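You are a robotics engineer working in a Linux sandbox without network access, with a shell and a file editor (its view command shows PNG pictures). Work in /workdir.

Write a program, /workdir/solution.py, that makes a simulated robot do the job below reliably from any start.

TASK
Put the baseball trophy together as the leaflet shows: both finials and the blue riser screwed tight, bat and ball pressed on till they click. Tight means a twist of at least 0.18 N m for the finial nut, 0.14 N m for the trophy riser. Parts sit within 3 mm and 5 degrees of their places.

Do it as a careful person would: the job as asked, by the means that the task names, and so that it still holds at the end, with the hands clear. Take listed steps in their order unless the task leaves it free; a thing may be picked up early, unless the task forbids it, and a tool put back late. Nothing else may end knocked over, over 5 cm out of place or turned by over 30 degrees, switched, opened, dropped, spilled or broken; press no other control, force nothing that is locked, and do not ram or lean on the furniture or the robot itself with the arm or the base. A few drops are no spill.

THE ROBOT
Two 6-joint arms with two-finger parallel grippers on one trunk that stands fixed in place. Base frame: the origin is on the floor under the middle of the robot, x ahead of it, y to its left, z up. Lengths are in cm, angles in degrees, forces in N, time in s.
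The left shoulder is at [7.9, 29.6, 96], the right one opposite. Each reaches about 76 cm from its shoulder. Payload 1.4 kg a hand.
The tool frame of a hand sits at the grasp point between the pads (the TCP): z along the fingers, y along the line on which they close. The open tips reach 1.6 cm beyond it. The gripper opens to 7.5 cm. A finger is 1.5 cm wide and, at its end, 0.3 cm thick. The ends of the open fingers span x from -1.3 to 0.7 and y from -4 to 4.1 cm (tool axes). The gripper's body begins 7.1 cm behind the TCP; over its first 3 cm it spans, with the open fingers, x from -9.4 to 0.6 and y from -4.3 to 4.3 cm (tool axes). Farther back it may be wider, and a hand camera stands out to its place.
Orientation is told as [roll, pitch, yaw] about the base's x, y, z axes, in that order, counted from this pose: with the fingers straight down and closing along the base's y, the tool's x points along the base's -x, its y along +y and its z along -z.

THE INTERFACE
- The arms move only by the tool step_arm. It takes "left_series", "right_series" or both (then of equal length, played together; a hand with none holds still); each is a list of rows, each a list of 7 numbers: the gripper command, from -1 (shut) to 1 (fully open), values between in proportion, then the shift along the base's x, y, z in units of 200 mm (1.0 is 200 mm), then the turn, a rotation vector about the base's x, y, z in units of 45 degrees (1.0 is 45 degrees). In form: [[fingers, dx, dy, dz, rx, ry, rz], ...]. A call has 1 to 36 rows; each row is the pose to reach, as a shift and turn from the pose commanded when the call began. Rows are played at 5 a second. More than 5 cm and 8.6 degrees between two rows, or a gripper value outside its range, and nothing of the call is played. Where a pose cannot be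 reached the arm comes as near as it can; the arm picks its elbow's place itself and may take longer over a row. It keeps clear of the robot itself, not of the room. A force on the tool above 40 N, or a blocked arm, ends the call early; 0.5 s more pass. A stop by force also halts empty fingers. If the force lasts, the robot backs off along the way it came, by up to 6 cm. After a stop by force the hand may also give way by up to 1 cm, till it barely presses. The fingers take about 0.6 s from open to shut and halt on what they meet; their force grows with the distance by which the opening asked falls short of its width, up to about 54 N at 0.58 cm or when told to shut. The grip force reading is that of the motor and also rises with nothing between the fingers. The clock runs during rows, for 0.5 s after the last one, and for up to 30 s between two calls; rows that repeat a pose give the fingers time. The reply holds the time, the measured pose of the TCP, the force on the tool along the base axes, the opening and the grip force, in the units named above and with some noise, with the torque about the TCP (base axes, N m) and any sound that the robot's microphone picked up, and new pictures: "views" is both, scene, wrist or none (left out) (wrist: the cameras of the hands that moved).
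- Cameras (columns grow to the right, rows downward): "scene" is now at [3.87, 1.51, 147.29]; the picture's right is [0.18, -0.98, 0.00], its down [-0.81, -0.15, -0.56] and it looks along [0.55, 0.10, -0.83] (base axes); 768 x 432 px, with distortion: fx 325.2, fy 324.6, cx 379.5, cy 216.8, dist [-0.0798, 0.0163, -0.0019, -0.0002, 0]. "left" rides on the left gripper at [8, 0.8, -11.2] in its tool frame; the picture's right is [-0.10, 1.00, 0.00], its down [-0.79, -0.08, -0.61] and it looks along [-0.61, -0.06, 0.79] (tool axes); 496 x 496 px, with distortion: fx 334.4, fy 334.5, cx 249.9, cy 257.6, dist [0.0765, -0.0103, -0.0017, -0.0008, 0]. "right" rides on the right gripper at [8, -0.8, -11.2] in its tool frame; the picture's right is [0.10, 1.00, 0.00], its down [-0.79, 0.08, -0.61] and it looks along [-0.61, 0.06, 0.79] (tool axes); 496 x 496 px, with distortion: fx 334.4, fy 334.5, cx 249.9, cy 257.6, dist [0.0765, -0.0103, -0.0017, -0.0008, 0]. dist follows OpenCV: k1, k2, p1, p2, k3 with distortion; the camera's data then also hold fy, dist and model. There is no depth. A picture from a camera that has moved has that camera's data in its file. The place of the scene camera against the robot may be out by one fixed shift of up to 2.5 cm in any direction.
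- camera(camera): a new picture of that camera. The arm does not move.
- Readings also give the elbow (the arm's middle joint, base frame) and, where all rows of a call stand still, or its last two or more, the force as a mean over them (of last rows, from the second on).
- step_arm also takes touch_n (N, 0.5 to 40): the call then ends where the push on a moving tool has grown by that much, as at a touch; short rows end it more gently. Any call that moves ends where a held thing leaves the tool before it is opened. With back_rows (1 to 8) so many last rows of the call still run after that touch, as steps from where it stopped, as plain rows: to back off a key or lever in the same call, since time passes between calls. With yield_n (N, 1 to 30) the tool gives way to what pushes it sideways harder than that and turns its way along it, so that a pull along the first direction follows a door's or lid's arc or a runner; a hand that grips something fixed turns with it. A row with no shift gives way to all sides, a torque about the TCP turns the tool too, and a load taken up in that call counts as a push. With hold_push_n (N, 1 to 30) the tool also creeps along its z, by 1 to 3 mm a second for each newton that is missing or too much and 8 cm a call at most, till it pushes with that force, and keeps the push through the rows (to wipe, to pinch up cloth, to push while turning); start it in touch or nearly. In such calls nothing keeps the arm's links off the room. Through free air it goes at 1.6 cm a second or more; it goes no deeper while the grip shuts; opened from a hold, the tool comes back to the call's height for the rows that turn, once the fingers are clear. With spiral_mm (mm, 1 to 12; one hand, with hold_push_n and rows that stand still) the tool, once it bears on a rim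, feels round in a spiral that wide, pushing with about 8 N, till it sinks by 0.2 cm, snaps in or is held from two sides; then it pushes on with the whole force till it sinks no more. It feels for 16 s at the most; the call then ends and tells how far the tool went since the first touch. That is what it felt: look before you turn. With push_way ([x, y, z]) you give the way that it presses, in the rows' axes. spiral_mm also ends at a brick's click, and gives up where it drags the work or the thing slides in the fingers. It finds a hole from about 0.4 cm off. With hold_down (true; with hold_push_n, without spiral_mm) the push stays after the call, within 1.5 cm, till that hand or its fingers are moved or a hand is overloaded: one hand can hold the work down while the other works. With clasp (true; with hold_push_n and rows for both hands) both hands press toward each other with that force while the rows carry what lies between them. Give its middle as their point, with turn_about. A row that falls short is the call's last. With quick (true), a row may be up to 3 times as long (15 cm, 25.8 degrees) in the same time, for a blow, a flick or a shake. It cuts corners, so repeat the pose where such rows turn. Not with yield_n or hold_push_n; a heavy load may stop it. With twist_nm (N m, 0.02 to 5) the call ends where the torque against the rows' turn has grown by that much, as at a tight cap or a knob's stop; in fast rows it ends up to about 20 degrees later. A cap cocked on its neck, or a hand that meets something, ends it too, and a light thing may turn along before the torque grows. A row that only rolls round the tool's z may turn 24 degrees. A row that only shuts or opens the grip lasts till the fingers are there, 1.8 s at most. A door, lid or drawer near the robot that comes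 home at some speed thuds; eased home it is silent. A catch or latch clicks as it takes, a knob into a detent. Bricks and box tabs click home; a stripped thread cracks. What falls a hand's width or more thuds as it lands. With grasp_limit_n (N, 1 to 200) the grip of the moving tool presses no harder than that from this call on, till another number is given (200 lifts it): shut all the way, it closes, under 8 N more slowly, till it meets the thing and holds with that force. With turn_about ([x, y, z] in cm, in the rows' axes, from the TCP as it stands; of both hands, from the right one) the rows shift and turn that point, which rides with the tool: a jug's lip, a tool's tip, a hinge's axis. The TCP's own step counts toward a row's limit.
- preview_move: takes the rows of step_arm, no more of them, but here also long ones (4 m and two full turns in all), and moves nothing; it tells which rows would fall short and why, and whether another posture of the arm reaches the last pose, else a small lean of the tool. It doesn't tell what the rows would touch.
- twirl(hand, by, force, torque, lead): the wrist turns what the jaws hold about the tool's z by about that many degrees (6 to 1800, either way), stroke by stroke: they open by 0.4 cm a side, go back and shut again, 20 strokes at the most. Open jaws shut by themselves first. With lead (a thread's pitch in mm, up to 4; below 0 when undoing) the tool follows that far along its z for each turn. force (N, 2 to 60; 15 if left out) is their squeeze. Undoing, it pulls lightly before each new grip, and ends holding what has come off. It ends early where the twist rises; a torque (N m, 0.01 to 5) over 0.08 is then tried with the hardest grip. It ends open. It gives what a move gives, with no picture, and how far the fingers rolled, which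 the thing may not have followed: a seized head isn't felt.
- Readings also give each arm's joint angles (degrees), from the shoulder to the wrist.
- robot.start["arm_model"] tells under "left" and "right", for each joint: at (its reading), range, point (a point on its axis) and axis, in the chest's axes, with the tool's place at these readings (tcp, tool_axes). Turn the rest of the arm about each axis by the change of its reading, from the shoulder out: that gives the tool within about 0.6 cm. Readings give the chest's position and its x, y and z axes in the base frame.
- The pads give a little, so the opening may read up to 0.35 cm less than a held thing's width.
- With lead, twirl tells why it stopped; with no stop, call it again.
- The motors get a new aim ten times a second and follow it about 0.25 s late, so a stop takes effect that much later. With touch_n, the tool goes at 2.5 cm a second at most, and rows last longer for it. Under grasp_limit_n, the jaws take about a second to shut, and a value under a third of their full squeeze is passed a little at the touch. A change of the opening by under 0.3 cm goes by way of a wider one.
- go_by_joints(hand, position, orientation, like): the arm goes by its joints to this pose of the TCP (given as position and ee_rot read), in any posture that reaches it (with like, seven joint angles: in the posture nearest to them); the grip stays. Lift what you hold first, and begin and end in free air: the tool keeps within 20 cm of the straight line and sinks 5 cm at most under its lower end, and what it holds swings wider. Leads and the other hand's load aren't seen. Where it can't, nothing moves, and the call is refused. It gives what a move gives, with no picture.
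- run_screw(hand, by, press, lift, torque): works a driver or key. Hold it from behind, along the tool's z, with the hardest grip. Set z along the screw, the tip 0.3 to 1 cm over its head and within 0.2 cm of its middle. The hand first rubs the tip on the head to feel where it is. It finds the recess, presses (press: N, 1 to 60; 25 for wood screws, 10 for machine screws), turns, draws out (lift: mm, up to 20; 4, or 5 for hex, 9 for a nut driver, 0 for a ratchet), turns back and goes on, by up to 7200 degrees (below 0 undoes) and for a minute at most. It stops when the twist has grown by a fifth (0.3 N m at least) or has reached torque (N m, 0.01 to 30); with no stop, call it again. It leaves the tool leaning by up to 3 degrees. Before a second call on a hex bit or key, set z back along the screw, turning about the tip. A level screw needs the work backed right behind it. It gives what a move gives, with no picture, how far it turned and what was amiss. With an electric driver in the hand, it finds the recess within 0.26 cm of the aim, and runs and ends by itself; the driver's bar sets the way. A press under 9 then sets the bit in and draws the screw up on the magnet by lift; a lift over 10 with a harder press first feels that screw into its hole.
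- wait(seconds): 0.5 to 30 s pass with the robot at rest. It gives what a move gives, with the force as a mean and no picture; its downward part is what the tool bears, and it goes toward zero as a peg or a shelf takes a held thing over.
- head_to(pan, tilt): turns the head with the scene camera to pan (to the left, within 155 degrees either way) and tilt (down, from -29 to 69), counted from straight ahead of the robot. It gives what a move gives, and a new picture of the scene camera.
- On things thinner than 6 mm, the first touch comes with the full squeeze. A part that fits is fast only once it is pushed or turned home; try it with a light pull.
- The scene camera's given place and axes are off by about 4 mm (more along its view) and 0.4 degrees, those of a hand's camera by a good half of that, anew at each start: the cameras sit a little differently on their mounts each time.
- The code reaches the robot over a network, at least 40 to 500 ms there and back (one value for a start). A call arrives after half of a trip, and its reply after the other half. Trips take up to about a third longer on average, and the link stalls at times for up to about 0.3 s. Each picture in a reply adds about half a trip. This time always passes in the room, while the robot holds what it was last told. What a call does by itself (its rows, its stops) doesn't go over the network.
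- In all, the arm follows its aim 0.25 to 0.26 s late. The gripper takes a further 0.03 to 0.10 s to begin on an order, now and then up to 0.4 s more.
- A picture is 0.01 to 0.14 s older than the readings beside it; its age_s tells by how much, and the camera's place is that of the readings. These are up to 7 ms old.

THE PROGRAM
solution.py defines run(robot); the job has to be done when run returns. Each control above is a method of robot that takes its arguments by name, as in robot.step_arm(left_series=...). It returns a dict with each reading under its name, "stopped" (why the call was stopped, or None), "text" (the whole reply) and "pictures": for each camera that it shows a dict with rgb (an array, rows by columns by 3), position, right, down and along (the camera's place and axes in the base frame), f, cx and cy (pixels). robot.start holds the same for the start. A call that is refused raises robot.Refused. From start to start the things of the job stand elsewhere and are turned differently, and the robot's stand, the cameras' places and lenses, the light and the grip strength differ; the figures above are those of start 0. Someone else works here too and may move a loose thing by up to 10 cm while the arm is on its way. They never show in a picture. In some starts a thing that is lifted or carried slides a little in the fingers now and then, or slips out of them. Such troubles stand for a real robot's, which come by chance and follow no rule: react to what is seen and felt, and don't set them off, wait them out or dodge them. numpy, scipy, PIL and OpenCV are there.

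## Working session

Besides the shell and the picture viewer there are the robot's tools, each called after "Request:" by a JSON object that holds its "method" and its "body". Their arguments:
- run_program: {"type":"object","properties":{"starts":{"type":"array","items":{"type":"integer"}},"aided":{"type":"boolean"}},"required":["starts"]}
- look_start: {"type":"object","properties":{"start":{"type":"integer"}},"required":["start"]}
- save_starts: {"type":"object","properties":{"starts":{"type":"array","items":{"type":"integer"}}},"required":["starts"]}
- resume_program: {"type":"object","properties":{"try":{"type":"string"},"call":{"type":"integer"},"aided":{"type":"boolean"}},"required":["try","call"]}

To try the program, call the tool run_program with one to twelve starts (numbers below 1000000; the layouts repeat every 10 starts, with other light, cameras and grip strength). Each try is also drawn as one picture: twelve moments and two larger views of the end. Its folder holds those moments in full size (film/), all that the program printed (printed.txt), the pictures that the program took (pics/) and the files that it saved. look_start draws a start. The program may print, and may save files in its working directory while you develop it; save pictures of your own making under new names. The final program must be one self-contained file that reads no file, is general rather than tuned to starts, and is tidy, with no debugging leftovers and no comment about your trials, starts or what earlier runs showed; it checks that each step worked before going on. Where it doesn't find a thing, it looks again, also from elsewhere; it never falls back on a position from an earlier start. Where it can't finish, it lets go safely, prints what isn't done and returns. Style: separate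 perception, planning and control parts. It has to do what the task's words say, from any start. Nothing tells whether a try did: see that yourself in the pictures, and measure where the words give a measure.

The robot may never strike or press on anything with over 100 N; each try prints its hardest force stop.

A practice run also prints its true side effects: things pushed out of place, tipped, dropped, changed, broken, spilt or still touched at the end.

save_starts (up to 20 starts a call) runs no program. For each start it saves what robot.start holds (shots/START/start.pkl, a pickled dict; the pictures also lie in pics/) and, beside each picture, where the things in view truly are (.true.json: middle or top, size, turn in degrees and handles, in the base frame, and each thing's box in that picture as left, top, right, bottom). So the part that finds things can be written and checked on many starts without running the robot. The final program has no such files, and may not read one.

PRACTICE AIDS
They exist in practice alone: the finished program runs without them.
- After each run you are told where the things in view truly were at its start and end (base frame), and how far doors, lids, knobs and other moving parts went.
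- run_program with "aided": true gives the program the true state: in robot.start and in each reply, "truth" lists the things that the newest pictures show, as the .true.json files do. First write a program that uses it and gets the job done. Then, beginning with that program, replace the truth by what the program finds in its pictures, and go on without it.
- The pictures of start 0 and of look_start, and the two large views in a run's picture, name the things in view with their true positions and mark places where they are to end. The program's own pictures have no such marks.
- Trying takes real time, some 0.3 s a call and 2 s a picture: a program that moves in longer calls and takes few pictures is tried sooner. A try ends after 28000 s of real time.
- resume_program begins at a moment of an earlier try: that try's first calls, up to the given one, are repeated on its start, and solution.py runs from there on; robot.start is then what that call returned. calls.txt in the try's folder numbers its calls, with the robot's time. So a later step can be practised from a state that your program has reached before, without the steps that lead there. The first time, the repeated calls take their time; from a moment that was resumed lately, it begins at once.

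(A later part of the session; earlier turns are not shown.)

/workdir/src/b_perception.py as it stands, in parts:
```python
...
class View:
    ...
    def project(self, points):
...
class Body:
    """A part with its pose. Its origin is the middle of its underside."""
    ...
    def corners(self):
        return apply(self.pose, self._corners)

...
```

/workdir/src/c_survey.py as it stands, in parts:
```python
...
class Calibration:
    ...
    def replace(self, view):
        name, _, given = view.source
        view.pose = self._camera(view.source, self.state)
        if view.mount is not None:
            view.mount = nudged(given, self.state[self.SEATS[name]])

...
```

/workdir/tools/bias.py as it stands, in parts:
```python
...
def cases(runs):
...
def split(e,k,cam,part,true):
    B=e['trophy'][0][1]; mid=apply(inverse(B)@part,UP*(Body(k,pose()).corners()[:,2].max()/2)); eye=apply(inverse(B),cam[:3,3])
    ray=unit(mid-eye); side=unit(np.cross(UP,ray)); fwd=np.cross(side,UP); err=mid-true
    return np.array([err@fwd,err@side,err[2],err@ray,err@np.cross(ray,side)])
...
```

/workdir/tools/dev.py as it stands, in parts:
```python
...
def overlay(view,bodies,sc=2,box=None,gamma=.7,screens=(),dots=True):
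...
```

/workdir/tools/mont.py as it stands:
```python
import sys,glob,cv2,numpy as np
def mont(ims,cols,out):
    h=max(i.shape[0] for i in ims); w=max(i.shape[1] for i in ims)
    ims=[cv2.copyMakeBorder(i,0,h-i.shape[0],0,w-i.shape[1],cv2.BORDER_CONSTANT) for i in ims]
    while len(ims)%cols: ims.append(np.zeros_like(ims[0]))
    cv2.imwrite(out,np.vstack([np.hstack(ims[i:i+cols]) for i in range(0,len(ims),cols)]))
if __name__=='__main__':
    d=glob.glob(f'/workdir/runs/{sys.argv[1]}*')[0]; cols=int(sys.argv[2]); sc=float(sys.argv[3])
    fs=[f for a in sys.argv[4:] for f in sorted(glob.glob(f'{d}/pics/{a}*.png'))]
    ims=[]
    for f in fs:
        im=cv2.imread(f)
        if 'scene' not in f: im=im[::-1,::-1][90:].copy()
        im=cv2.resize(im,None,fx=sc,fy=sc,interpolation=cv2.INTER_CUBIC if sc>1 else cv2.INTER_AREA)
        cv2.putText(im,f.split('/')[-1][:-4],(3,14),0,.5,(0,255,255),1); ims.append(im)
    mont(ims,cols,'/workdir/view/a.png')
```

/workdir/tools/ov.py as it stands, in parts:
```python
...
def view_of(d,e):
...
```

```bash
cd /workdir && cat tools/trace.py tools/ov.py tools/bias.py tools/calls.py tools/lead.py tools/build.py; ls runs | tail -15; ls runs/023_start35
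```

```text
# ---- test harness: watchdog and trace
import os, pickle, sys, threading, time, traceback
np.set_printoptions(precision=2, suppress=True, linewidth=220)
_LIMIT, _MOST_TROUBLES = 1500, 4
_T0 = time.time()
_timer = threading.Timer(_LIMIT + 400, lambda: os._exit(3)); _timer.daemon = True; _timer.start()
_S = dict(calls=0, truth={}, job=None, troubles=0, fit=None, pic=None)
_LOG, _CALLS = [], []
_KIND = {'trophy base': 'base', 'trophy column': 'column', 'marble slab': 'slab', 'little bat': 'bat', 'finial nut': 'finial', 'trophy riser': 'riser', 'trophy ball': 'ball'}
_F = open('trace.txt', 'w')
class _Stop(BaseException): pass
def _t(*a):
    job = _S['job']
    print(f"{_S['calls']:4d} {job.link.reply['clock'] if job else 0:6.1f}", *a, file=_F, flush=True)
_call = Link.call
def _traced_call(self, control, **k):
    if time.time() - _T0 > _LIMIT: raise _Stop('time')
    r = _call(self, control, **k); _S['calls'] += 1
    new = control == 'head_to' or k.get('views', 'none') != 'none'
    if new:
        _S['pic'] = _S['calls']; _S['truth'] = [t for t in r.get('truth') or [] if t['name'] in _KIND]
    side = 'left' if 'left_series' in k else 'right'
    _CALLS.append((_S['calls'], control, {a: b for a, b in k.items()}, {a: b for a, b in r.items() if a not in ('pictures', 'arm_model')}))
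    if r['stopped'] or 'heard' in r['text'] or 'out of reach' in r['text']:
        _t('   !', r['stopped'] or '', ' '.join(l for l in r['text'].splitlines() if 'heard' in l or 'out of reach' in l)[:200], 'F', r[side + '_force'], 'M', r[side + '_moment'])
    return r
Link.call = _traced_call
def _true(kind, near):
    c = [t for t in _S['truth'] if _KIND[t['name']] == kind]
    return min(c, key=lambda t: np.linalg.norm(np.array(t['centre']) - near)) if c else None
def _err(b):
    t = _true(b.kind, b.middle())
    return '?' if t is None else f"{np.array(t['centre'][:2]) - b.middle()[:2]}" + (f" tilt {t['tilt']}" if t.get('tilt', 0) > 3 else '')
_fit = fit
def fit(views, bodies, unknowns, *a, **k):
    s = _fit(views, bodies, unknowns, *a, **k); _S.setdefault('sup', []).append(round(mean_support(s), 2)); return s
def _wrap(cls, name, after=None, before=None):
    f = getattr(cls, name)
    def g(s, *a, **k):
        if before: _t(before(s, *a))
        if cls is World: _S['sup'] = []
        t0 = time.process_time(); r = None
        try: r = f(s, *a, **k)
        except Trouble as e:
            if cls is World: _t(f'   {name} FAILED', _S['sup'])
            raise
        finally:
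            if cls is World and a and isinstance(a[0], View):
                held = [x for x in a[1:2] if isinstance(x, Body)]
                if name == 'measure_grip' and r is not None: a[1].pose = a[0].tool() @ r
                _LOG.append(dict(pic=_S['pic'], what=name, side=a[0].source[0], pose=a[0].pose.copy(), mount=a[0].mount, opening=a[0].opening, truth=_S['truth'], part=[(b.kind, b.pose.copy()) for b in held],
                                 trophy=[(b.kind, b.pose.copy()) for b in ([s.base] + [m[0] for m in s.mounted] if s.base else [])], loose=[(b.kind, b.pose.copy()) for b in s.loose], state=s.calibration.state.copy()))
        if after:
            try: _t(after(s, r, *a), *([f'[{time.process_time() - t0:.1f}s]'] if time.process_time() - t0 > 2 else []))
            except Exception as e: _t('trace error', name, repr(e))
        return r
    setattr(cls, name, g)
def _g(grip): return f'{grip[:3, 3]} axis {grip[:3, 2]}'
_wrap(World, 'take_in', lambda s, r, v, w: f"  stock table {s.table():.2f} base {s.base.position[:2]} {heading(s.base.pose[:, 0]):.0f} e{_err(s.trophy()[0])} {_S['sup']} " + ' '.join(f"{b.kind[:3]}{'' if b.upright() else 'LYING'}{b.position[:2].round()}e{_err(b)}" for b in s.loose) + (' MISSING' if len(s.loose) < len(w) else ''))
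_wrap(World, 'measure_grip', lambda s, r, v, p, g: f"   grip {_g(r)} moved {difference(r, g)[:3]} {angle_between(r[:3, 2], g[:3, 2]):.1f} {_S['sup']}")
_wrap(World, 'sight', lambda s, r, v, *a: f"   sight {_S['sup']} base e{_err(s.trophy()[0])} table {s.table():.2f} off {s.calibration.offsets(v.source[0])}")
_wrap(World, 'locate', lambda s, r, v, p: f"   locate {p.kind} {p.position} e{_err(p)} {_S['sup']}")
_wrap(World, 'gap_under', lambda s, r, v, p: f"   gap {r} {_S['sup']} true {_true(p.kind, p.middle())}")
_wrap(Planner, 'station', lambda s, r: f'station {r}')
_wrap(Hand, 'take', lambda s, r, h: f"  taken width {s.arm.width()} grip {_g(s.grip)}", lambda s, h: f"TAKE {s.side} {h.part.kind} {h.part.position[:2]} lean {h.lean} ease {h.ease:.1f} spread {h.grip.spread}")
_wrap(Hand, 'put_down', lambda s, r, p: f"  put {s.world.loose[-1].position}", lambda s, p: 'PUT DOWN')
_wrap(Hand, 'slide', lambda s, r, p: f"  slid to {p.hold.part.position}", lambda s, p: f'SLIDE {p.hold.part.kind} by {p.shift}')
_wrap(Hand, 'mount', None, lambda s, st: f'MOUNT {st.kind}')
_wrap(Hand, 'screw', None, lambda s, st: f'SCREW {st.kind}')
_wrap(Hand, 'calibrate', None, lambda s: f'CALIBRATE {s.side}')
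def _true_miss(s, seat):
    b = _true('base', np.zeros(3)); p = _true(s.hold.part.kind, s.arm.tool()[:3, 3])
    if b is None or p is None: return ''
    yaw = heading(s.world.base.pose[:, 0]); yaw += wrapped(b['yaw'] - yaw, 180)
    return f"true {(np.array(p['centre']) - [*b['centre'][:2], 74]) @ turn(UP * yaw) - seat[:3, 3] - UP * Body(s.hold.part.kind, pose()).middle()[2]} tilt {p.get('tilt')}"
_wrap(Hand, '_miss', lambda s, r, seen, seat: f"  miss {(seen @ s.grip)[:3, 3] - seat[:3, 3]} {r[2]:.1f} {_true_miss(s, seat)}")
_wrap(Hand, '_press_on', lambda s, r, *a: f'  pressed {r}')
_wrap(Hand, '_slip_on', lambda s, r, *a: f'  slipped on {r}')
_wrap(Hand, '_grip_nut', lambda s, r, st, f: f"   nut {f} width {s.arm.width()} at {apply(s.arm.tool(), PAD)} M {s.arm.reading('moment')}")
_wrap(Hand, '_find_seat', lambda s, r, st: f"  seat {r} true {(_true(st.kind, r) or {}).get('centre')} tilt {(_true(st.kind, r) or {}).get('tilt')}")
_wrap(Hand, '_tighten', lambda s, r, *a: f"  tighten {r} {np.array([c[3][s.side + '_moment'][2] for c in _CALLS[_S['mark']:]])}", lambda s, *a: _S.update(mark=len(_CALLS)) or '  tighten')
_wrap(Arm, 'feel_in', lambda s, r, *a: '   feel ' + ' '.join(l for l in s.link.reply['text'].splitlines() if 'spiral' in l or 'touch' in l or 'sank' in l)[:260])
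_wrap(Arm, 'settle', lambda s, r, goal, *a: f'   settled {difference(s.tool(), goal)}')
_act = Job.act
def _traced_act(self):
    try: _act(self)
    except Trouble as e:
        _t('TROUBLE', e); _S['troubles'] += 1
        if _S['troubles'] >= _MOST_TROUBLES: raise _Stop('troubles')
        raise
    except Exception:
        _t(traceback.format_exc()); raise
Job.act = _traced_act
def run(robot):
    job = _S['job'] = Job(robot)
    try: job.run()
    except _Stop as e: print('harness stop:', e)
    finally:
        _t('END done', job.done, f'real {time.time() - _T0:.0f} cpu {time.process_time():.0f}')
        pickle.dump(dict(log=_LOG, calls=_CALLS), open('log.pkl', 'wb'))
"""ov.py RUN cols scale start:pic ... -> overlays of the logged fits"""
exec(open('/workdir/tools/dev.py').read())
_C={}
def logof(run,start):
    d=glob.glob(f'/workdir/runs/{run}_start{start}')[0]
    if d not in _C: _C[d]=pickle.load(open(d+'/log.pkl','rb'))
    return d,_C[d]
def view_of(d,e):
    order=[c[0] for c in _C[d]['calls'] if c[1]=='head_to' or c[2].get('views','none')!='none']
    f=sorted(f for f in glob.glob(d+'/pics/*.png') if '/000_' not in f)[order.index(e['pic'])]
    assert e['side'] in f
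    p=json.load(open(f[:-4]+'.json')); p['rgb']=cv2.imread(f)[...,::-1].copy()
    v=View(p)
    if e['mount'] is not None:
        v=View(p,v.pose@inverse(e['mount']),e['opening'])
    v.pose=e['pose'].copy(); v.source=(e['side'],None,None)
    return v
if __name__=='__main__' and 'ov.py' in sys.argv[0]:
    run,cols,sc=sys.argv[1],int(sys.argv[2]),float(sys.argv[3]); ims=[]
    for a in sys.argv[4:]:
        raw=a.endswith('r'); s,n=a.rstrip('r').split(':'); d,L=logof(run,s)
        E=[e for e in L['log'] if e['pic']==int(n)]; e=E[-1]
        if e['what']=='gap_under': e=E[-2]
        v=view_of(d,e)
        B=[Body(k,p) for k,p in e['trophy']+e['part']+(e['loose'] if e['what']=='take_in' else [])]
        im=overlay(v,[] if raw else B,sc)
        if e['mount'] is not None: im=im[int(60*sc):]
        cv2.putText(im,a,(3,14),0,.5,(0,255,255),1); ims.append(im)
    mont(ims,cols,'/workdir/view/a.png')
exec(open('/workdir/tools/ov.py').read().split("if __name__")[0])
def cases(runs):
    for run in runs:
      for dd in sorted(glob.glob(f'/workdir/runs/{run}_start*')):
        if not os.path.exists(dd+'/log.pkl'): continue
        s=dd.split('start')[-1]; d,L=logof(run,s)
        for e in L['log']:
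            if e['what']=='sight' and e['part'] and e['truth']:
                k,p=e['part'][0]; B=e['trophy'][0][1]
                tb=[t for t in e['truth'] if t['name']=='trophy base']; tp=[t for t in e['truth'] if KIND[t['name']]==k]
                if not tb or not tp: continue
                tb=tb[0]; yaw=heading(B[:,0]); yaw+=wrapped(tb['yaw']-yaw,180); TB=flat_pose([*tb['centre'][:2],74],yaw)
                mid=apply(inverse(B)@p,UP*(Body(k,pose()).corners()[:,2].max()/2))
                tp=min(tp,key=lambda t:np.linalg.norm(apply(inverse(TB),t['centre'])-mid))
                yield run,s,d,e,k,apply(inverse(TB),tp['centre']),tp['tilt']
def split(e,k,cam,part,true):
    B=e['trophy'][0][1]; mid=apply(inverse(B)@part,UP*(Body(k,pose()).corners()[:,2].max()/2)); eye=apply(inverse(B),cam[:3,3])
    ray=unit(mid-eye); side=unit(np.cross(UP,ray)); fwd=np.cross(side,UP); err=mid-true
    return np.array([err@fwd,err@side,err[2],err@ray,err@np.cross(ray,side)])
import os
if 'bias.py' in sys.argv[0]:
    R={}
    for run,s,d,e,k,true,tilt in cases(sys.argv[1:]):
        R.setdefault((k,s),[]).append(np.r_[split(e,k,e['pose'],e['part'][0][1],true),tilt,angle_between(e['part'][0][1][:3,2],UP),angle_between(-(e['pose']@inverse(e['mount']))[:3,2],UP)])
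    print('fwd side z ray perp truetilt meastilt lean')
    for key in sorted(R): a=np.array(R[key]); print(key,len(a),np.median(a,0),'sd',a.std(0)[:3])
exec(open('/workdir/tools/dev.py').read())
d=glob.glob(f'/workdir/runs/{sys.argv[1]}_start{sys.argv[2]}')[0]; L=pickle.load(open(d+'/log.pkl','rb'))
for n,c,k,r in L['calls']:
    if int(sys.argv[3])<=n<=int(sys.argv[4]):
        s='left' if 'left_series' in k else 'right'; rows=np.array(k.get(s+'_series',[[0]*7]))
        o={a:b for a,b in k.items() if 'series' not in a and b!='none'}
        print(n,f"{r['clock']:.1f}",s[0],len(rows),f'g{(rows[-1,0]+1)*3.75:.1f}',rows[-1,1:4]*20,o,'|',r[s+'_position'],r[s+'_ee_rot'],'w',r[s+'_grip_width'],'F',r[s+'_force'],'M',r[s+'_moment'],'q',np.delete(r[s+'_joint angles'],2).round(1),(r['stopped'] or '')[:50])
exec(open('/workdir/tools/dev.py').read())
X=[];Y=[]
for dd in sorted(glob.glob('/workdir/runs/023_start*')):
    L=pickle.load(open(dd+'/log.pkl','rb')); st={}
    C=L['calls']
    for (n0,c0,k0,r0),(n,c,k,r) in zip(C,C[1:]):
        if c!='step_arm' or r['stopped'] or 'spiral_mm' in k or 'out of reach' in r['text']: continue
        s='left' if 'left_series' in k else 'right'; rows=np.array(k[s+'_series']); K=KINEMATICS[s]
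        def T(r): return pose(r[s+'_position'],Rotation.from_euler('xyz',r[s+'_ee_rot'],degrees=True).as_matrix()@FINGERS_DOWN)
        def lead(r):
            q=K.joints(T(r)); J=K.jacobian(q)
            return q,-np.degrees((np.degrees(J[:3].T@r[s+'_force'])+100*J[3:].T@r[s+'_moment'])/(np.array([80,80,80,10,10,10])*100))
        if K.joints(T(r0)) is None or K.joints(T(r)) is None: continue
        q0,l0=lead(r0); q1,l1=lead(r)
        qc=K.joints(nudged(K.forward(q0+l0),np.r_[rows[-1,1:4]*20,rows[-1,4:]*45]))
        if qc is None or np.abs(q1-q0).max()>6 or not rows[-1,1:].any(): continue
        X.append(l1-l0); Y.append(qc-q1-l0)
X=np.array(X);Y=np.array(Y); print(len(X))
for j in range(6):
    a=(X[:,j]@Y[:,j])/(X[:,j]@X[:,j]); print(j,'slope %.2f'%a,'rms x %.2f'%X[:,j].std(),'resid %.2f'%np.std(Y[:,j]-X[:,j]), 'med %.2f'%np.median(abs(Y[:,j]-X[:,j])))
import glob,sys
fs=sorted(glob.glob('/workdir/src/[a-z]_*.py'))+['/workdir/'+a for a in sys.argv[1:]]
s=''.join(open(f).read() for f in fs)
compile(s,'solution.py','exec'); open('/workdir/solution.py','w').write(s); print(len(s.split('\n')),'lines')
021_start25
021_start26
021_start27
021_start28
021_start29
023_start30
023_start31
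023_start32
023_start33
023_start34
023_start35
023_start36
023_start37
023_start38
023_start39
calls.txt
film
film.png
log.pkl
pics
printed.txt
solution.py
trace.txt
```

```bash
cd /workdir && cat runs/023_start35/trace.txt | cut -c1-220 | tail -75; cat tools/dev.py
```

```text
 180  518.4   miss [-0.21  0.43  3.79] 0.6 true [-0.12  0.48  3.57] tilt 2
 182  522.2    grip [-0.01 -0.06  1.7 ] axis [-0.23  0.01 -0.97] moved [-0.02  0.02  0.  ] 0.1 [0.76]
 182  522.2    sight [0.84] base e[-0.52  0.68] table 73.72 off [-0.22 -0.05  0.2  -0.76  2.22 -0.27]
 182  522.2   miss [ 0.16 -0.65  2.63] 0.5 true [ 0.25 -0.59  2.47] tilt 2
 184  526.3    grip [-0.   -0.1   1.71] axis [-0.23  0.01 -0.97] moved [ 0.   -0.04  0.01] 0.2 [0.7]
 184  526.3    sight [0.81] base e[-0.53  0.68] table 73.72 off [-0.21 -0.02  0.2  -0.81  2.27 -0.27]
 184  526.3   miss [0.15 0.07 2.62] 0.2 true [0.25 0.13 2.47] tilt 2
 186  530.1    grip [ 0.04 -0.08  1.69] axis [-0.23  0.01 -0.97] moved [ 0.04  0.02 -0.02] 0.1 [0.7]
 186  530.1    sight [0.81] base e[-0.54  0.68] table 73.72 off [-0.2  -0.01  0.2  -0.84  2.3  -0.28]
 186  530.1   miss [-0.1   0.11  1.95] 0.2 true [0.02 0.15 1.77] tilt 3
 187  548.5    feel the right tool went since the first touch: [-0.03, 0.06, -0.05]
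 188  549.5    grip [ 0.04 -0.07  1.66] axis [-0.23  0.01 -0.97] moved [-0.    0.01 -0.03] 0.3 [0.74]
 188  549.5    sight [0.73] base e[-0.53  0.66] table 73.71 off [-0.23 -0.04  0.19 -0.86  2.36 -0.3 ]
 188  549.5   miss [-0.03  0.11  1.58] 4.2 true [0.08 0.24 1.37] tilt 2
 188  549.5   slipped on False
 190  552.2    grip [ 0.02 -0.07  1.67] axis [-0.23  0.01 -0.97] moved [-0.02 -0.    0.01] 0.1 [0.7]
 190  552.2    sight [0.68] base e[-0.54  0.65] table 73.71 off [-0.23 -0.01  0.2  -0.89  2.37 -0.29]
 190  552.2   miss [-0.89  0.59  2.17] 1.8 true [-0.73  0.64  1.97] tilt 2
 192  556.2    grip [ 0.06 -0.05  1.66] axis [-0.23  0.01 -0.97] moved [ 0.04  0.02 -0.01] 0.2 [0.72]
 192  556.2    sight [0.79] base e[-0.53  0.66] table 73.71 off [-0.23 -0.01  0.2  -0.89  2.37 -0.29]
 192  556.2   miss [-0.25  0.41  1.61] 2.5 true [-0.04  0.43  1.37] tilt 5
 194  560.2    grip [ 0.05 -0.1   1.65] axis [-0.22  0.01 -0.97] moved [-0.01 -0.05 -0.  ] 0.2 [0.69]
 194  560.2    sight [0.81] base e[-0.54  0.66] table 73.71 off [-0.22 -0.    0.21 -0.88  2.36 -0.29]
 194  560.2   miss [-0.03  0.14  1.59] 0.2 true [0.16 0.18 1.37] tilt 3
 196  564.2    grip [ 0.05 -0.09  1.67] axis [-0.23  0.01 -0.97] moved [-0.    0.01  0.02] 0.2 [0.72]
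 196  564.2    sight [0.82] base e[-0.54  0.67] table 73.71 off [-0.21  0.    0.22 -0.89  2.35 -0.29]
 196  564.2   miss [ 0.2  -0.09  1.75] 0.3 true [ 0.36 -0.06  1.57] tilt 2
 198  568.2    grip [ 0.09 -0.1   1.66] axis [-0.22  0.01 -0.97] moved [ 0.04 -0.01 -0.02] 0.2 [0.68]
 198  568.2    sight [0.83] base e[-0.54  0.67] table 73.71 off [-0.21  0.    0.21 -0.91  2.35 -0.29]
 198  568.2   miss [-0.14 -0.06  1.83] 0.3 true [0.05 0.02 1.57] tilt 3
 199  586.7    feel the right tool went since the first touch: [-0.03, 0.06, -0.03]
 200  587.8    grip [ 0.05 -0.1   1.63] axis [-0.21  0.01 -0.98] moved [-0.04 -0.01 -0.03] 0.7 [0.68]
 200  587.8    sight [0.7] base e[-0.52  0.64] table 73.71 off [-0.25 -0.    0.22 -0.88  2.36 -0.3 ]
 200  587.8   miss [-0.09 -0.11  0.82] 2.2 true [ 0.05 -0.09  0.67] tilt 0
 200  587.8   slipped on True
 202  591.7 SCREW finial
 204  597.1    sight [0.55, 0.54, 0.39, 0.33, 0.16] base e[-0.5   0.72] table 73.69 off [-0.29  0.09  0.28 -0.96  2.22 -0.58]
 204  597.1   seat [42.6  -9.91 86.6 ] true [42.3, -9.1, 88.9] tilt 0
 206  601.9    sight [0.53, 0.53, 0.53, 0.34, 0.39] base e[-0.47  0.75] table 73.68 off [-0.31  0.1   0.28 -0.95  2.16 -0.73]
 206  601.9   seat [42.65 -9.87 86.31] true [42.3, -9.1, 88.9] tilt 0
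 209  610.2    nut 13 width 2.53 at [42.94 -9.99 87.37] M [-0.1, 0.13, -0.09]
 216  629.2 TROUBLE the fingers missed the finial
 216  629.2 SCREW finial
 218  634.1    sight [0.54, 0.54, 0.55, 0.35, 0.36] base e[-0.43  0.63] table 73.71 off [-0.25  0.1   0.23 -0.95  2.01 -0.76]
 218  634.1   seat [ 42.84 -10.12  86.34] true [42.3, -9.2, 88.9] tilt 0
 220  639.2    sight [0.56, 0.56, 0.56, 0.36, 0.38] base e[-0.44  0.6 ] table 73.70 off [-0.28  0.07  0.23 -1.01  2.03 -0.73]
 220  639.2   seat [42.73 -9.67 86.25] true [42.3, -9.2, 88.9] tilt 0
 223  647.5    nut 13 width 2.5 at [42.74 -9.76 87.37] M [-0.1, 0.03, -0.05]
 227  660.5    nut 13 width 2.49 at [42.36 -9.35 87.08] M [-0.11, 0.01, -0.09]
 231  675.1    nut 13 width 2.51 at [43.08 -9.94 87.12] M [-0.01, 0.11, -0.08]
 235  688.8    nut 13 width 2.53 at [42.39 -9.37 87.18] M [0.02, -0.07, -0.07]
 238  695.9    sight [0.74] base e[-0.37  0.63] table 73.70 off [-0.26  0.19  0.19 -1.01  2.14 -0.58]
 238  695.9   seat [42.63 -9.91 86.45] true [42.3, -9.2, 88.7] tilt 0
 240  702.9    nut 13 width 2.54 at [42.52 -9.49 87.61] M [-0.02, 0.01, 0.0]
 244  715.5    nut 13 width 2.55 at [ 43.09 -10.08  87.95] M [-0.01, 0.01, -0.04]
 248  728.4    nut 13 width 2.5 at [42.79 -9.75 87.65] M [-0.01, 0.01, -0.03]
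 252  740.5    nut 13 width 2.54 at [42.77 -9.75 87.92] M [-0.07, 0.01, -0.03]
 255  748.3    sight [0.81] base e[-0.39  0.64] table 73.70 off [-0.26  0.22  0.19 -1.12  2.21 -0.63]
 255  748.3   seat [42.7  -9.85 86.36] true [42.3, -9.2, 88.5] tilt 0
 257  754.8    nut 13 width 2.54 at [42.83 -9.69 87.47] M [-0.13, 0.12, -0.09]
 261  768.2    nut 13 width 2.55 at [42.76 -9.67 87.7 ] M [-0.1, 0.14, -0.1]
 265  780.4    nut 13 width 2.51 at [42.76 -9.68 87.71] M [0.04, -0.02, -0.04]
 266  784.7    ! stopped in row 10 (right hand): the torque grew by the amount asked; the commanded pose is now the measured one  F [-1.1, 0.9, 0.8] M [0.02, 0.01, -0.18]
 267  785.9   tighten
 272  794.0    nut 45 width 2.48 at [ 42.77 -10.09  87.21] M [-0.09, -0.05, 0.11]
 277  800.0   tighten True [0.07 0.05 0.03 0.08 0.11 0.26 0.33 0.34 0.44 0.42]
 280  804.2    sight [0.67] base e[-0.4   0.66] table 73.71 off [-0.18  0.11  0.22 -1.15  2.2  -0.5 ]
 280  804.2    gap 0.08123568667660663 [0.66, 0.65] true {'name': 'finial nut', 'centre': [42.3, -9.2, 88.3], 'size': [2.6, 2.6, 3.5], 'yaw': 63.0, 'tilt': 0, 'foot_top_z': [86.6, 90.1]}
 282  811.8   stock table 73.71 base [ 37.9  -13.06] 33 e[-0.4   0.66] [0.83] bal[ 47. -29.]e[-0.57  0.54] fin[ 72. -29.]e[-27.55  10.48] ris[ 35. -38.]e[-0.62  0.72]
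 282  811.8 TAKE right finial [ 72.35 -28.78] lean 45 ease 2.2 spread 4.35
 284  820.5    locate FAILED [0.4, 0.38, 0.3, 0.23]
 284  820.5 TROUBLE the finial is not where it was seen
 286  829.3   stock table 73.71 base [ 37.9  -13.06] 33 e[-0.4   0.66] [0.83] bal[ 47. -29.]e[-0.58  0.54] fin[ 75. -29.]e[-30.06  10.7 ] ris[ 35. -38.]e[-0.63  0.73]
 286  829.3 TROUBLE the finial can't be taken hold of
 286  829.3 END done 5 real 1319 cpu 36
import glob,json,sys,pickle,time
sys.path.insert(0,'/workdir/tools')
from mont import mont
for _f in sorted(glob.glob('/workdir/src/[a-f]_*.py')): exec(compile(open(_f).read(),_f,'exec'))
np.set_printoptions(precision=2,suppress=True,linewidth=200)
MOUNT={s:pose([8,.8*g,-11.2],Rotation.from_matrix(np.array([[-.097*g,.995,0],[-.787,-.077*g,-.612],[-.609,-.06*g,.791]]).T).as_matrix()) for s,g in SIDES.items()}
KIND={'trophy base':'base','trophy column':'column','marble slab':'slab','little bat':'bat','finial nut':'finial','trophy riser':'riser','trophy ball':'ball'}
def load(path,opening=7.5):
    p=json.load(open(path[:-4]+'.json')); p['rgb']=cv2.imread(path)[...,::-1].copy()
    if 'scene' in path: return View(p)
    v=View(p); return View(p,v.pose@inverse(MOUNT['left' if 'left' in path.split('/')[-1] else 'right']),opening)
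def pic(run,name,opening=7.5): return load(glob.glob(f'/workdir/runs/{run}*/pics/{name}*.png')[0],opening)
def true_bodies(start):
    seen={}
    for s in (start%10,start%10+10):
        for c in ['scene','left','right']:
            for th in json.load(open(f'/workdir/shots/{s}/pics/000_{c}.true.json'))['things']:
                if th['name'] in KIND: seen[(th['name'],tuple(th['centre']))]=th
    return [Body(KIND[t['name']],flat_pose([*t['centre'][:2],74],t['yaw'])) for k,t in sorted(seen.items())]
def overlay(view,bodies,sc=2,box=None,gamma=.7,screens=(),dots=True):
    im=(255*(view.rgb[...,::-1]/255)**gamma).astype(np.uint8)
    hulls=hand_hulls(view.tool(),view.opening) if view.mount is not None else []
    S=[seen_edges(view,b,[*bodies,*hulls,*screens]) for b in bodies]
    if box=='auto':
        P=np.vstack([s['pixel'] for s in S]); lo=np.maximum(P.min(0)-8,0).astype(int); hi=(P.max(0)+8).astype(int); box=(*lo,*(hi-lo))
    x0,y0,w,h=box or (0,0,*view.size)
    im=cv2.resize(im[y0:y0+h,x0:x0+w],None,fx=sc,fy=sc,interpolation=cv2.INTER_CUBIC)
    for s in S:
        for p,o in zip(s['pixel'],s['outline']):
            q=((p-[x0,y0]+.5)*sc-.5).round().astype(int)
            if sc>=2: cv2.circle(im,tuple(q),1,(0,255,0) if o else (255,255,0),-1)
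            elif 0<=q[1]<im.shape[0] and 0<=q[0]<im.shape[1]: im[q[1],q[0]]=(0,255,0)
    return im if view.mount is None else im[::-1,::-1].copy()
def aim(view,bodies,reach=50,others=(),**kw):
    best=None; p0=view.pose.copy()
    mid=np.mean([b.position for b in bodies],0)+UP*2
    for s in outline_shifts(view,bodies,[*bodies,*others],reach):
        view.pose=p0.copy()
        u=Unknown([view],[1.5,1.5,1.5,4,4,4],origin=view.tool()[:3,3])
        px=view.project(mid); r=view.rays([px,px+s])
        view.pose=pose(p0[:3,3],turn_between(r[1],r[0])@p0[:3,:3]); u.frame=view.pose@inverse(p0)@u.frame
        sup=fit([view],bodies,[u],screens=others,**kw)
        sc=sum(a*b for a,b in sup.values())/max(1,sum(b for a,b in sup.values()))
        if best is None or sc>best[0]: best=(sc,view.pose.copy(),s)
    view.pose=best[1]
    return best[0],difference(view.tool(),p0@inverse(view.mount)),best[2]
```

View /workdir/runs/023_start35/film.png

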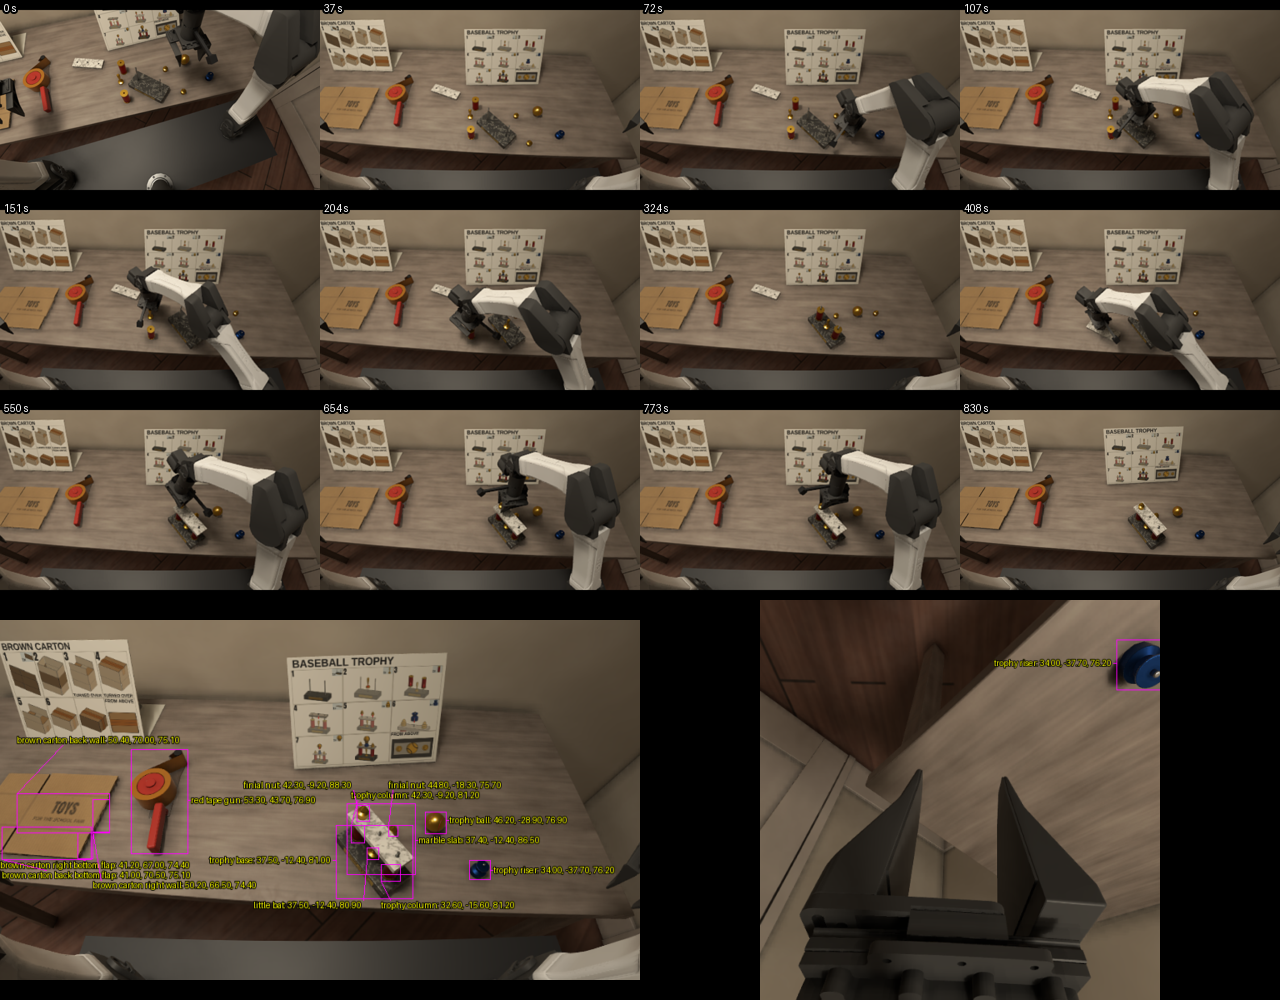

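```bash
cd /workdir && cat > tools/zoom.py <<'EOF'
"""zoom.py RUN kind n -> zoomed crops of held parts, raw and overlay"""
exec(open('/workdir/tools/bias.py').read().split("import os\nif")[0].replace("def cases","import os\ndef cases"))
run,kind=sys.argv[1:3]; seen=set(); ims=[]
for r,s,d,e,k,true,tilt in cases([run]):
    if k!=kind or s in seen: continue
    seen.add(s); v=view_of(d,e); b=Body(k,e['part'][0][1]); P=v.project(b.corners()); c=(P.min(0)+P.max(0))/2; h=int(sys.argv[3])
    box=(int(c[0]-h),int(c[1]-h),2*h,2*h)
    a=overlay(v,[],float(sys.argv[4]),box); o=overlay(v,[b],float(sys.argv[4]),box)
    cv2.putText(a,f"{s}:{e['pic']}",(3,14),0,.5,(0,255,255),1); ims+= [a,o]
mont(ims[:12],4,'/workdir/view/a.png')
EOF
timeout 100 python3 tools/zoom.py 023 finial 55 3.4; timeout 100 python3 tools/bias.py 023
```

```text
fwd side z ray perp truetilt meastilt lean
('bat', '31') 3 [ 0.02 -0.03 -0.06  0.05 -0.03  1.    0.44 16.82] sd [0.03 0.   0.01]
('bat', '32') 16 [-0.15  0.26 -0.26  0.13 -0.32  2.    1.5  17.86] sd [0.19 0.1  0.2 ]
('bat', '34') 3 [ 0.17 -0.03 -0.09  0.16  0.07  2.    0.72 25.47] sd [0.06 0.03 0.03]
('bat', '35') 4 [ 0.08  0.03 -0.02  0.09  0.03  0.5   0.65 17.74] sd [0.05 0.02 0.03]
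('bat', '36') 3 [ 0.16 -0.05 -0.02  0.12  0.07  2.    0.48 17.43] sd [0.03 0.02 0.03]
('bat', '37') 9 [ 0.21 -0.07 -0.06  0.2   0.1   2.    0.4  17.1 ] sd [0.07 0.02 0.03]
('bat', '39') 4 [ 0.16  0.03 -0.05  0.15  0.07  1.5   0.22 17.7 ] sd [0.03 0.03 0.01]
('column', '31') 5 [-0.04 -0.03  0.06 -0.06  0.02  0.    0.26 15.04] sd [0.06 0.04 0.04]
('column', '32') 10 [-0.01  0.    0.08 -0.05  0.05  1.    0.42 14.61] sd [0.04 0.02 0.04]
('column', '34') 10 [ 0.12 -0.01  0.02  0.06  0.09  1.    0.58 26.7 ] sd [0.15 0.03 0.13]
('column', '35') 10 [-0.06  0.05  0.09 -0.12  0.06  1.    0.59 19.16] sd [0.09 0.05 0.06]
('column', '36') 11 [ 0.01 -0.01  0.08 -0.06  0.07  0.    0.32 15.34] sd [0.08 0.02 0.04]
('column', '37') 11 [-0.03 -0.03  0.06 -0.05  0.02  1.    0.29 15.39] sd [0.08 0.03 0.04]
('column', '39') 10 [-0.04  0.02  0.06 -0.07  0.    1.    0.45 15.03] sd [0.03 0.05 0.04]
('finial', '32') 5 [ 0.06 -0.04  0.09  0.02  0.08  3.    0.86 27.87] sd [0.11 0.04 0.03]
('finial', '34') 4 [ 0.04 -0.24  0.22 -0.1   0.21  2.    0.26 14.32] sd [0.02 0.04 0.04]
('finial', '35') 11 [-0.16 -0.04  0.2  -0.25  0.05  2.    0.49 13.5 ] sd [0.04 0.02 0.03]
('finial', '36') 14 [-0.06  0.13  0.16 -0.13  0.09  2.5   0.51 15.01] sd [0.04 0.09 0.07]
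('finial', '37') 5 [-0.06  0.07 -0.02 -0.04 -0.06  2.    1.03 14.34] sd [0.04 0.05 0.03]
('finial', '39') 18 [-0.03  0.13  0.17 -0.11  0.12  2.5   1.02 14.92] sd [0.04 0.04 0.07]
('slab', '32') 4 [ 0.1   0.07 -0.03  0.08  0.05  1.    0.64 16.28] sd [0.03 0.05 0.05]
('slab', '34') 4 [ 0.1   0.02  0.01  0.06  0.08  1.    0.79 17.16] sd [0.05 0.01 0.03]
('slab', '35') 10 [ 0.01  0.03  0.41 -0.26  0.32  1.    0.7  17.37] sd [0.07 0.03 0.11]
('slab', '36') 4 [ 0.12 -0.02  0.04  0.07  0.12  1.    1.04 16.31] sd [0.04 0.02 0.03]
('slab', '37') 4 [ 0.07 -0.06  0.03  0.04  0.07  2.    1.87 16.49] sd [0.01 0.03 0.02]
('slab', '39') 4 [ 0.04  0.02  0.02  0.02  0.04  1.5   1.39 24.15] sd [0.01 0.04 0.03]
```

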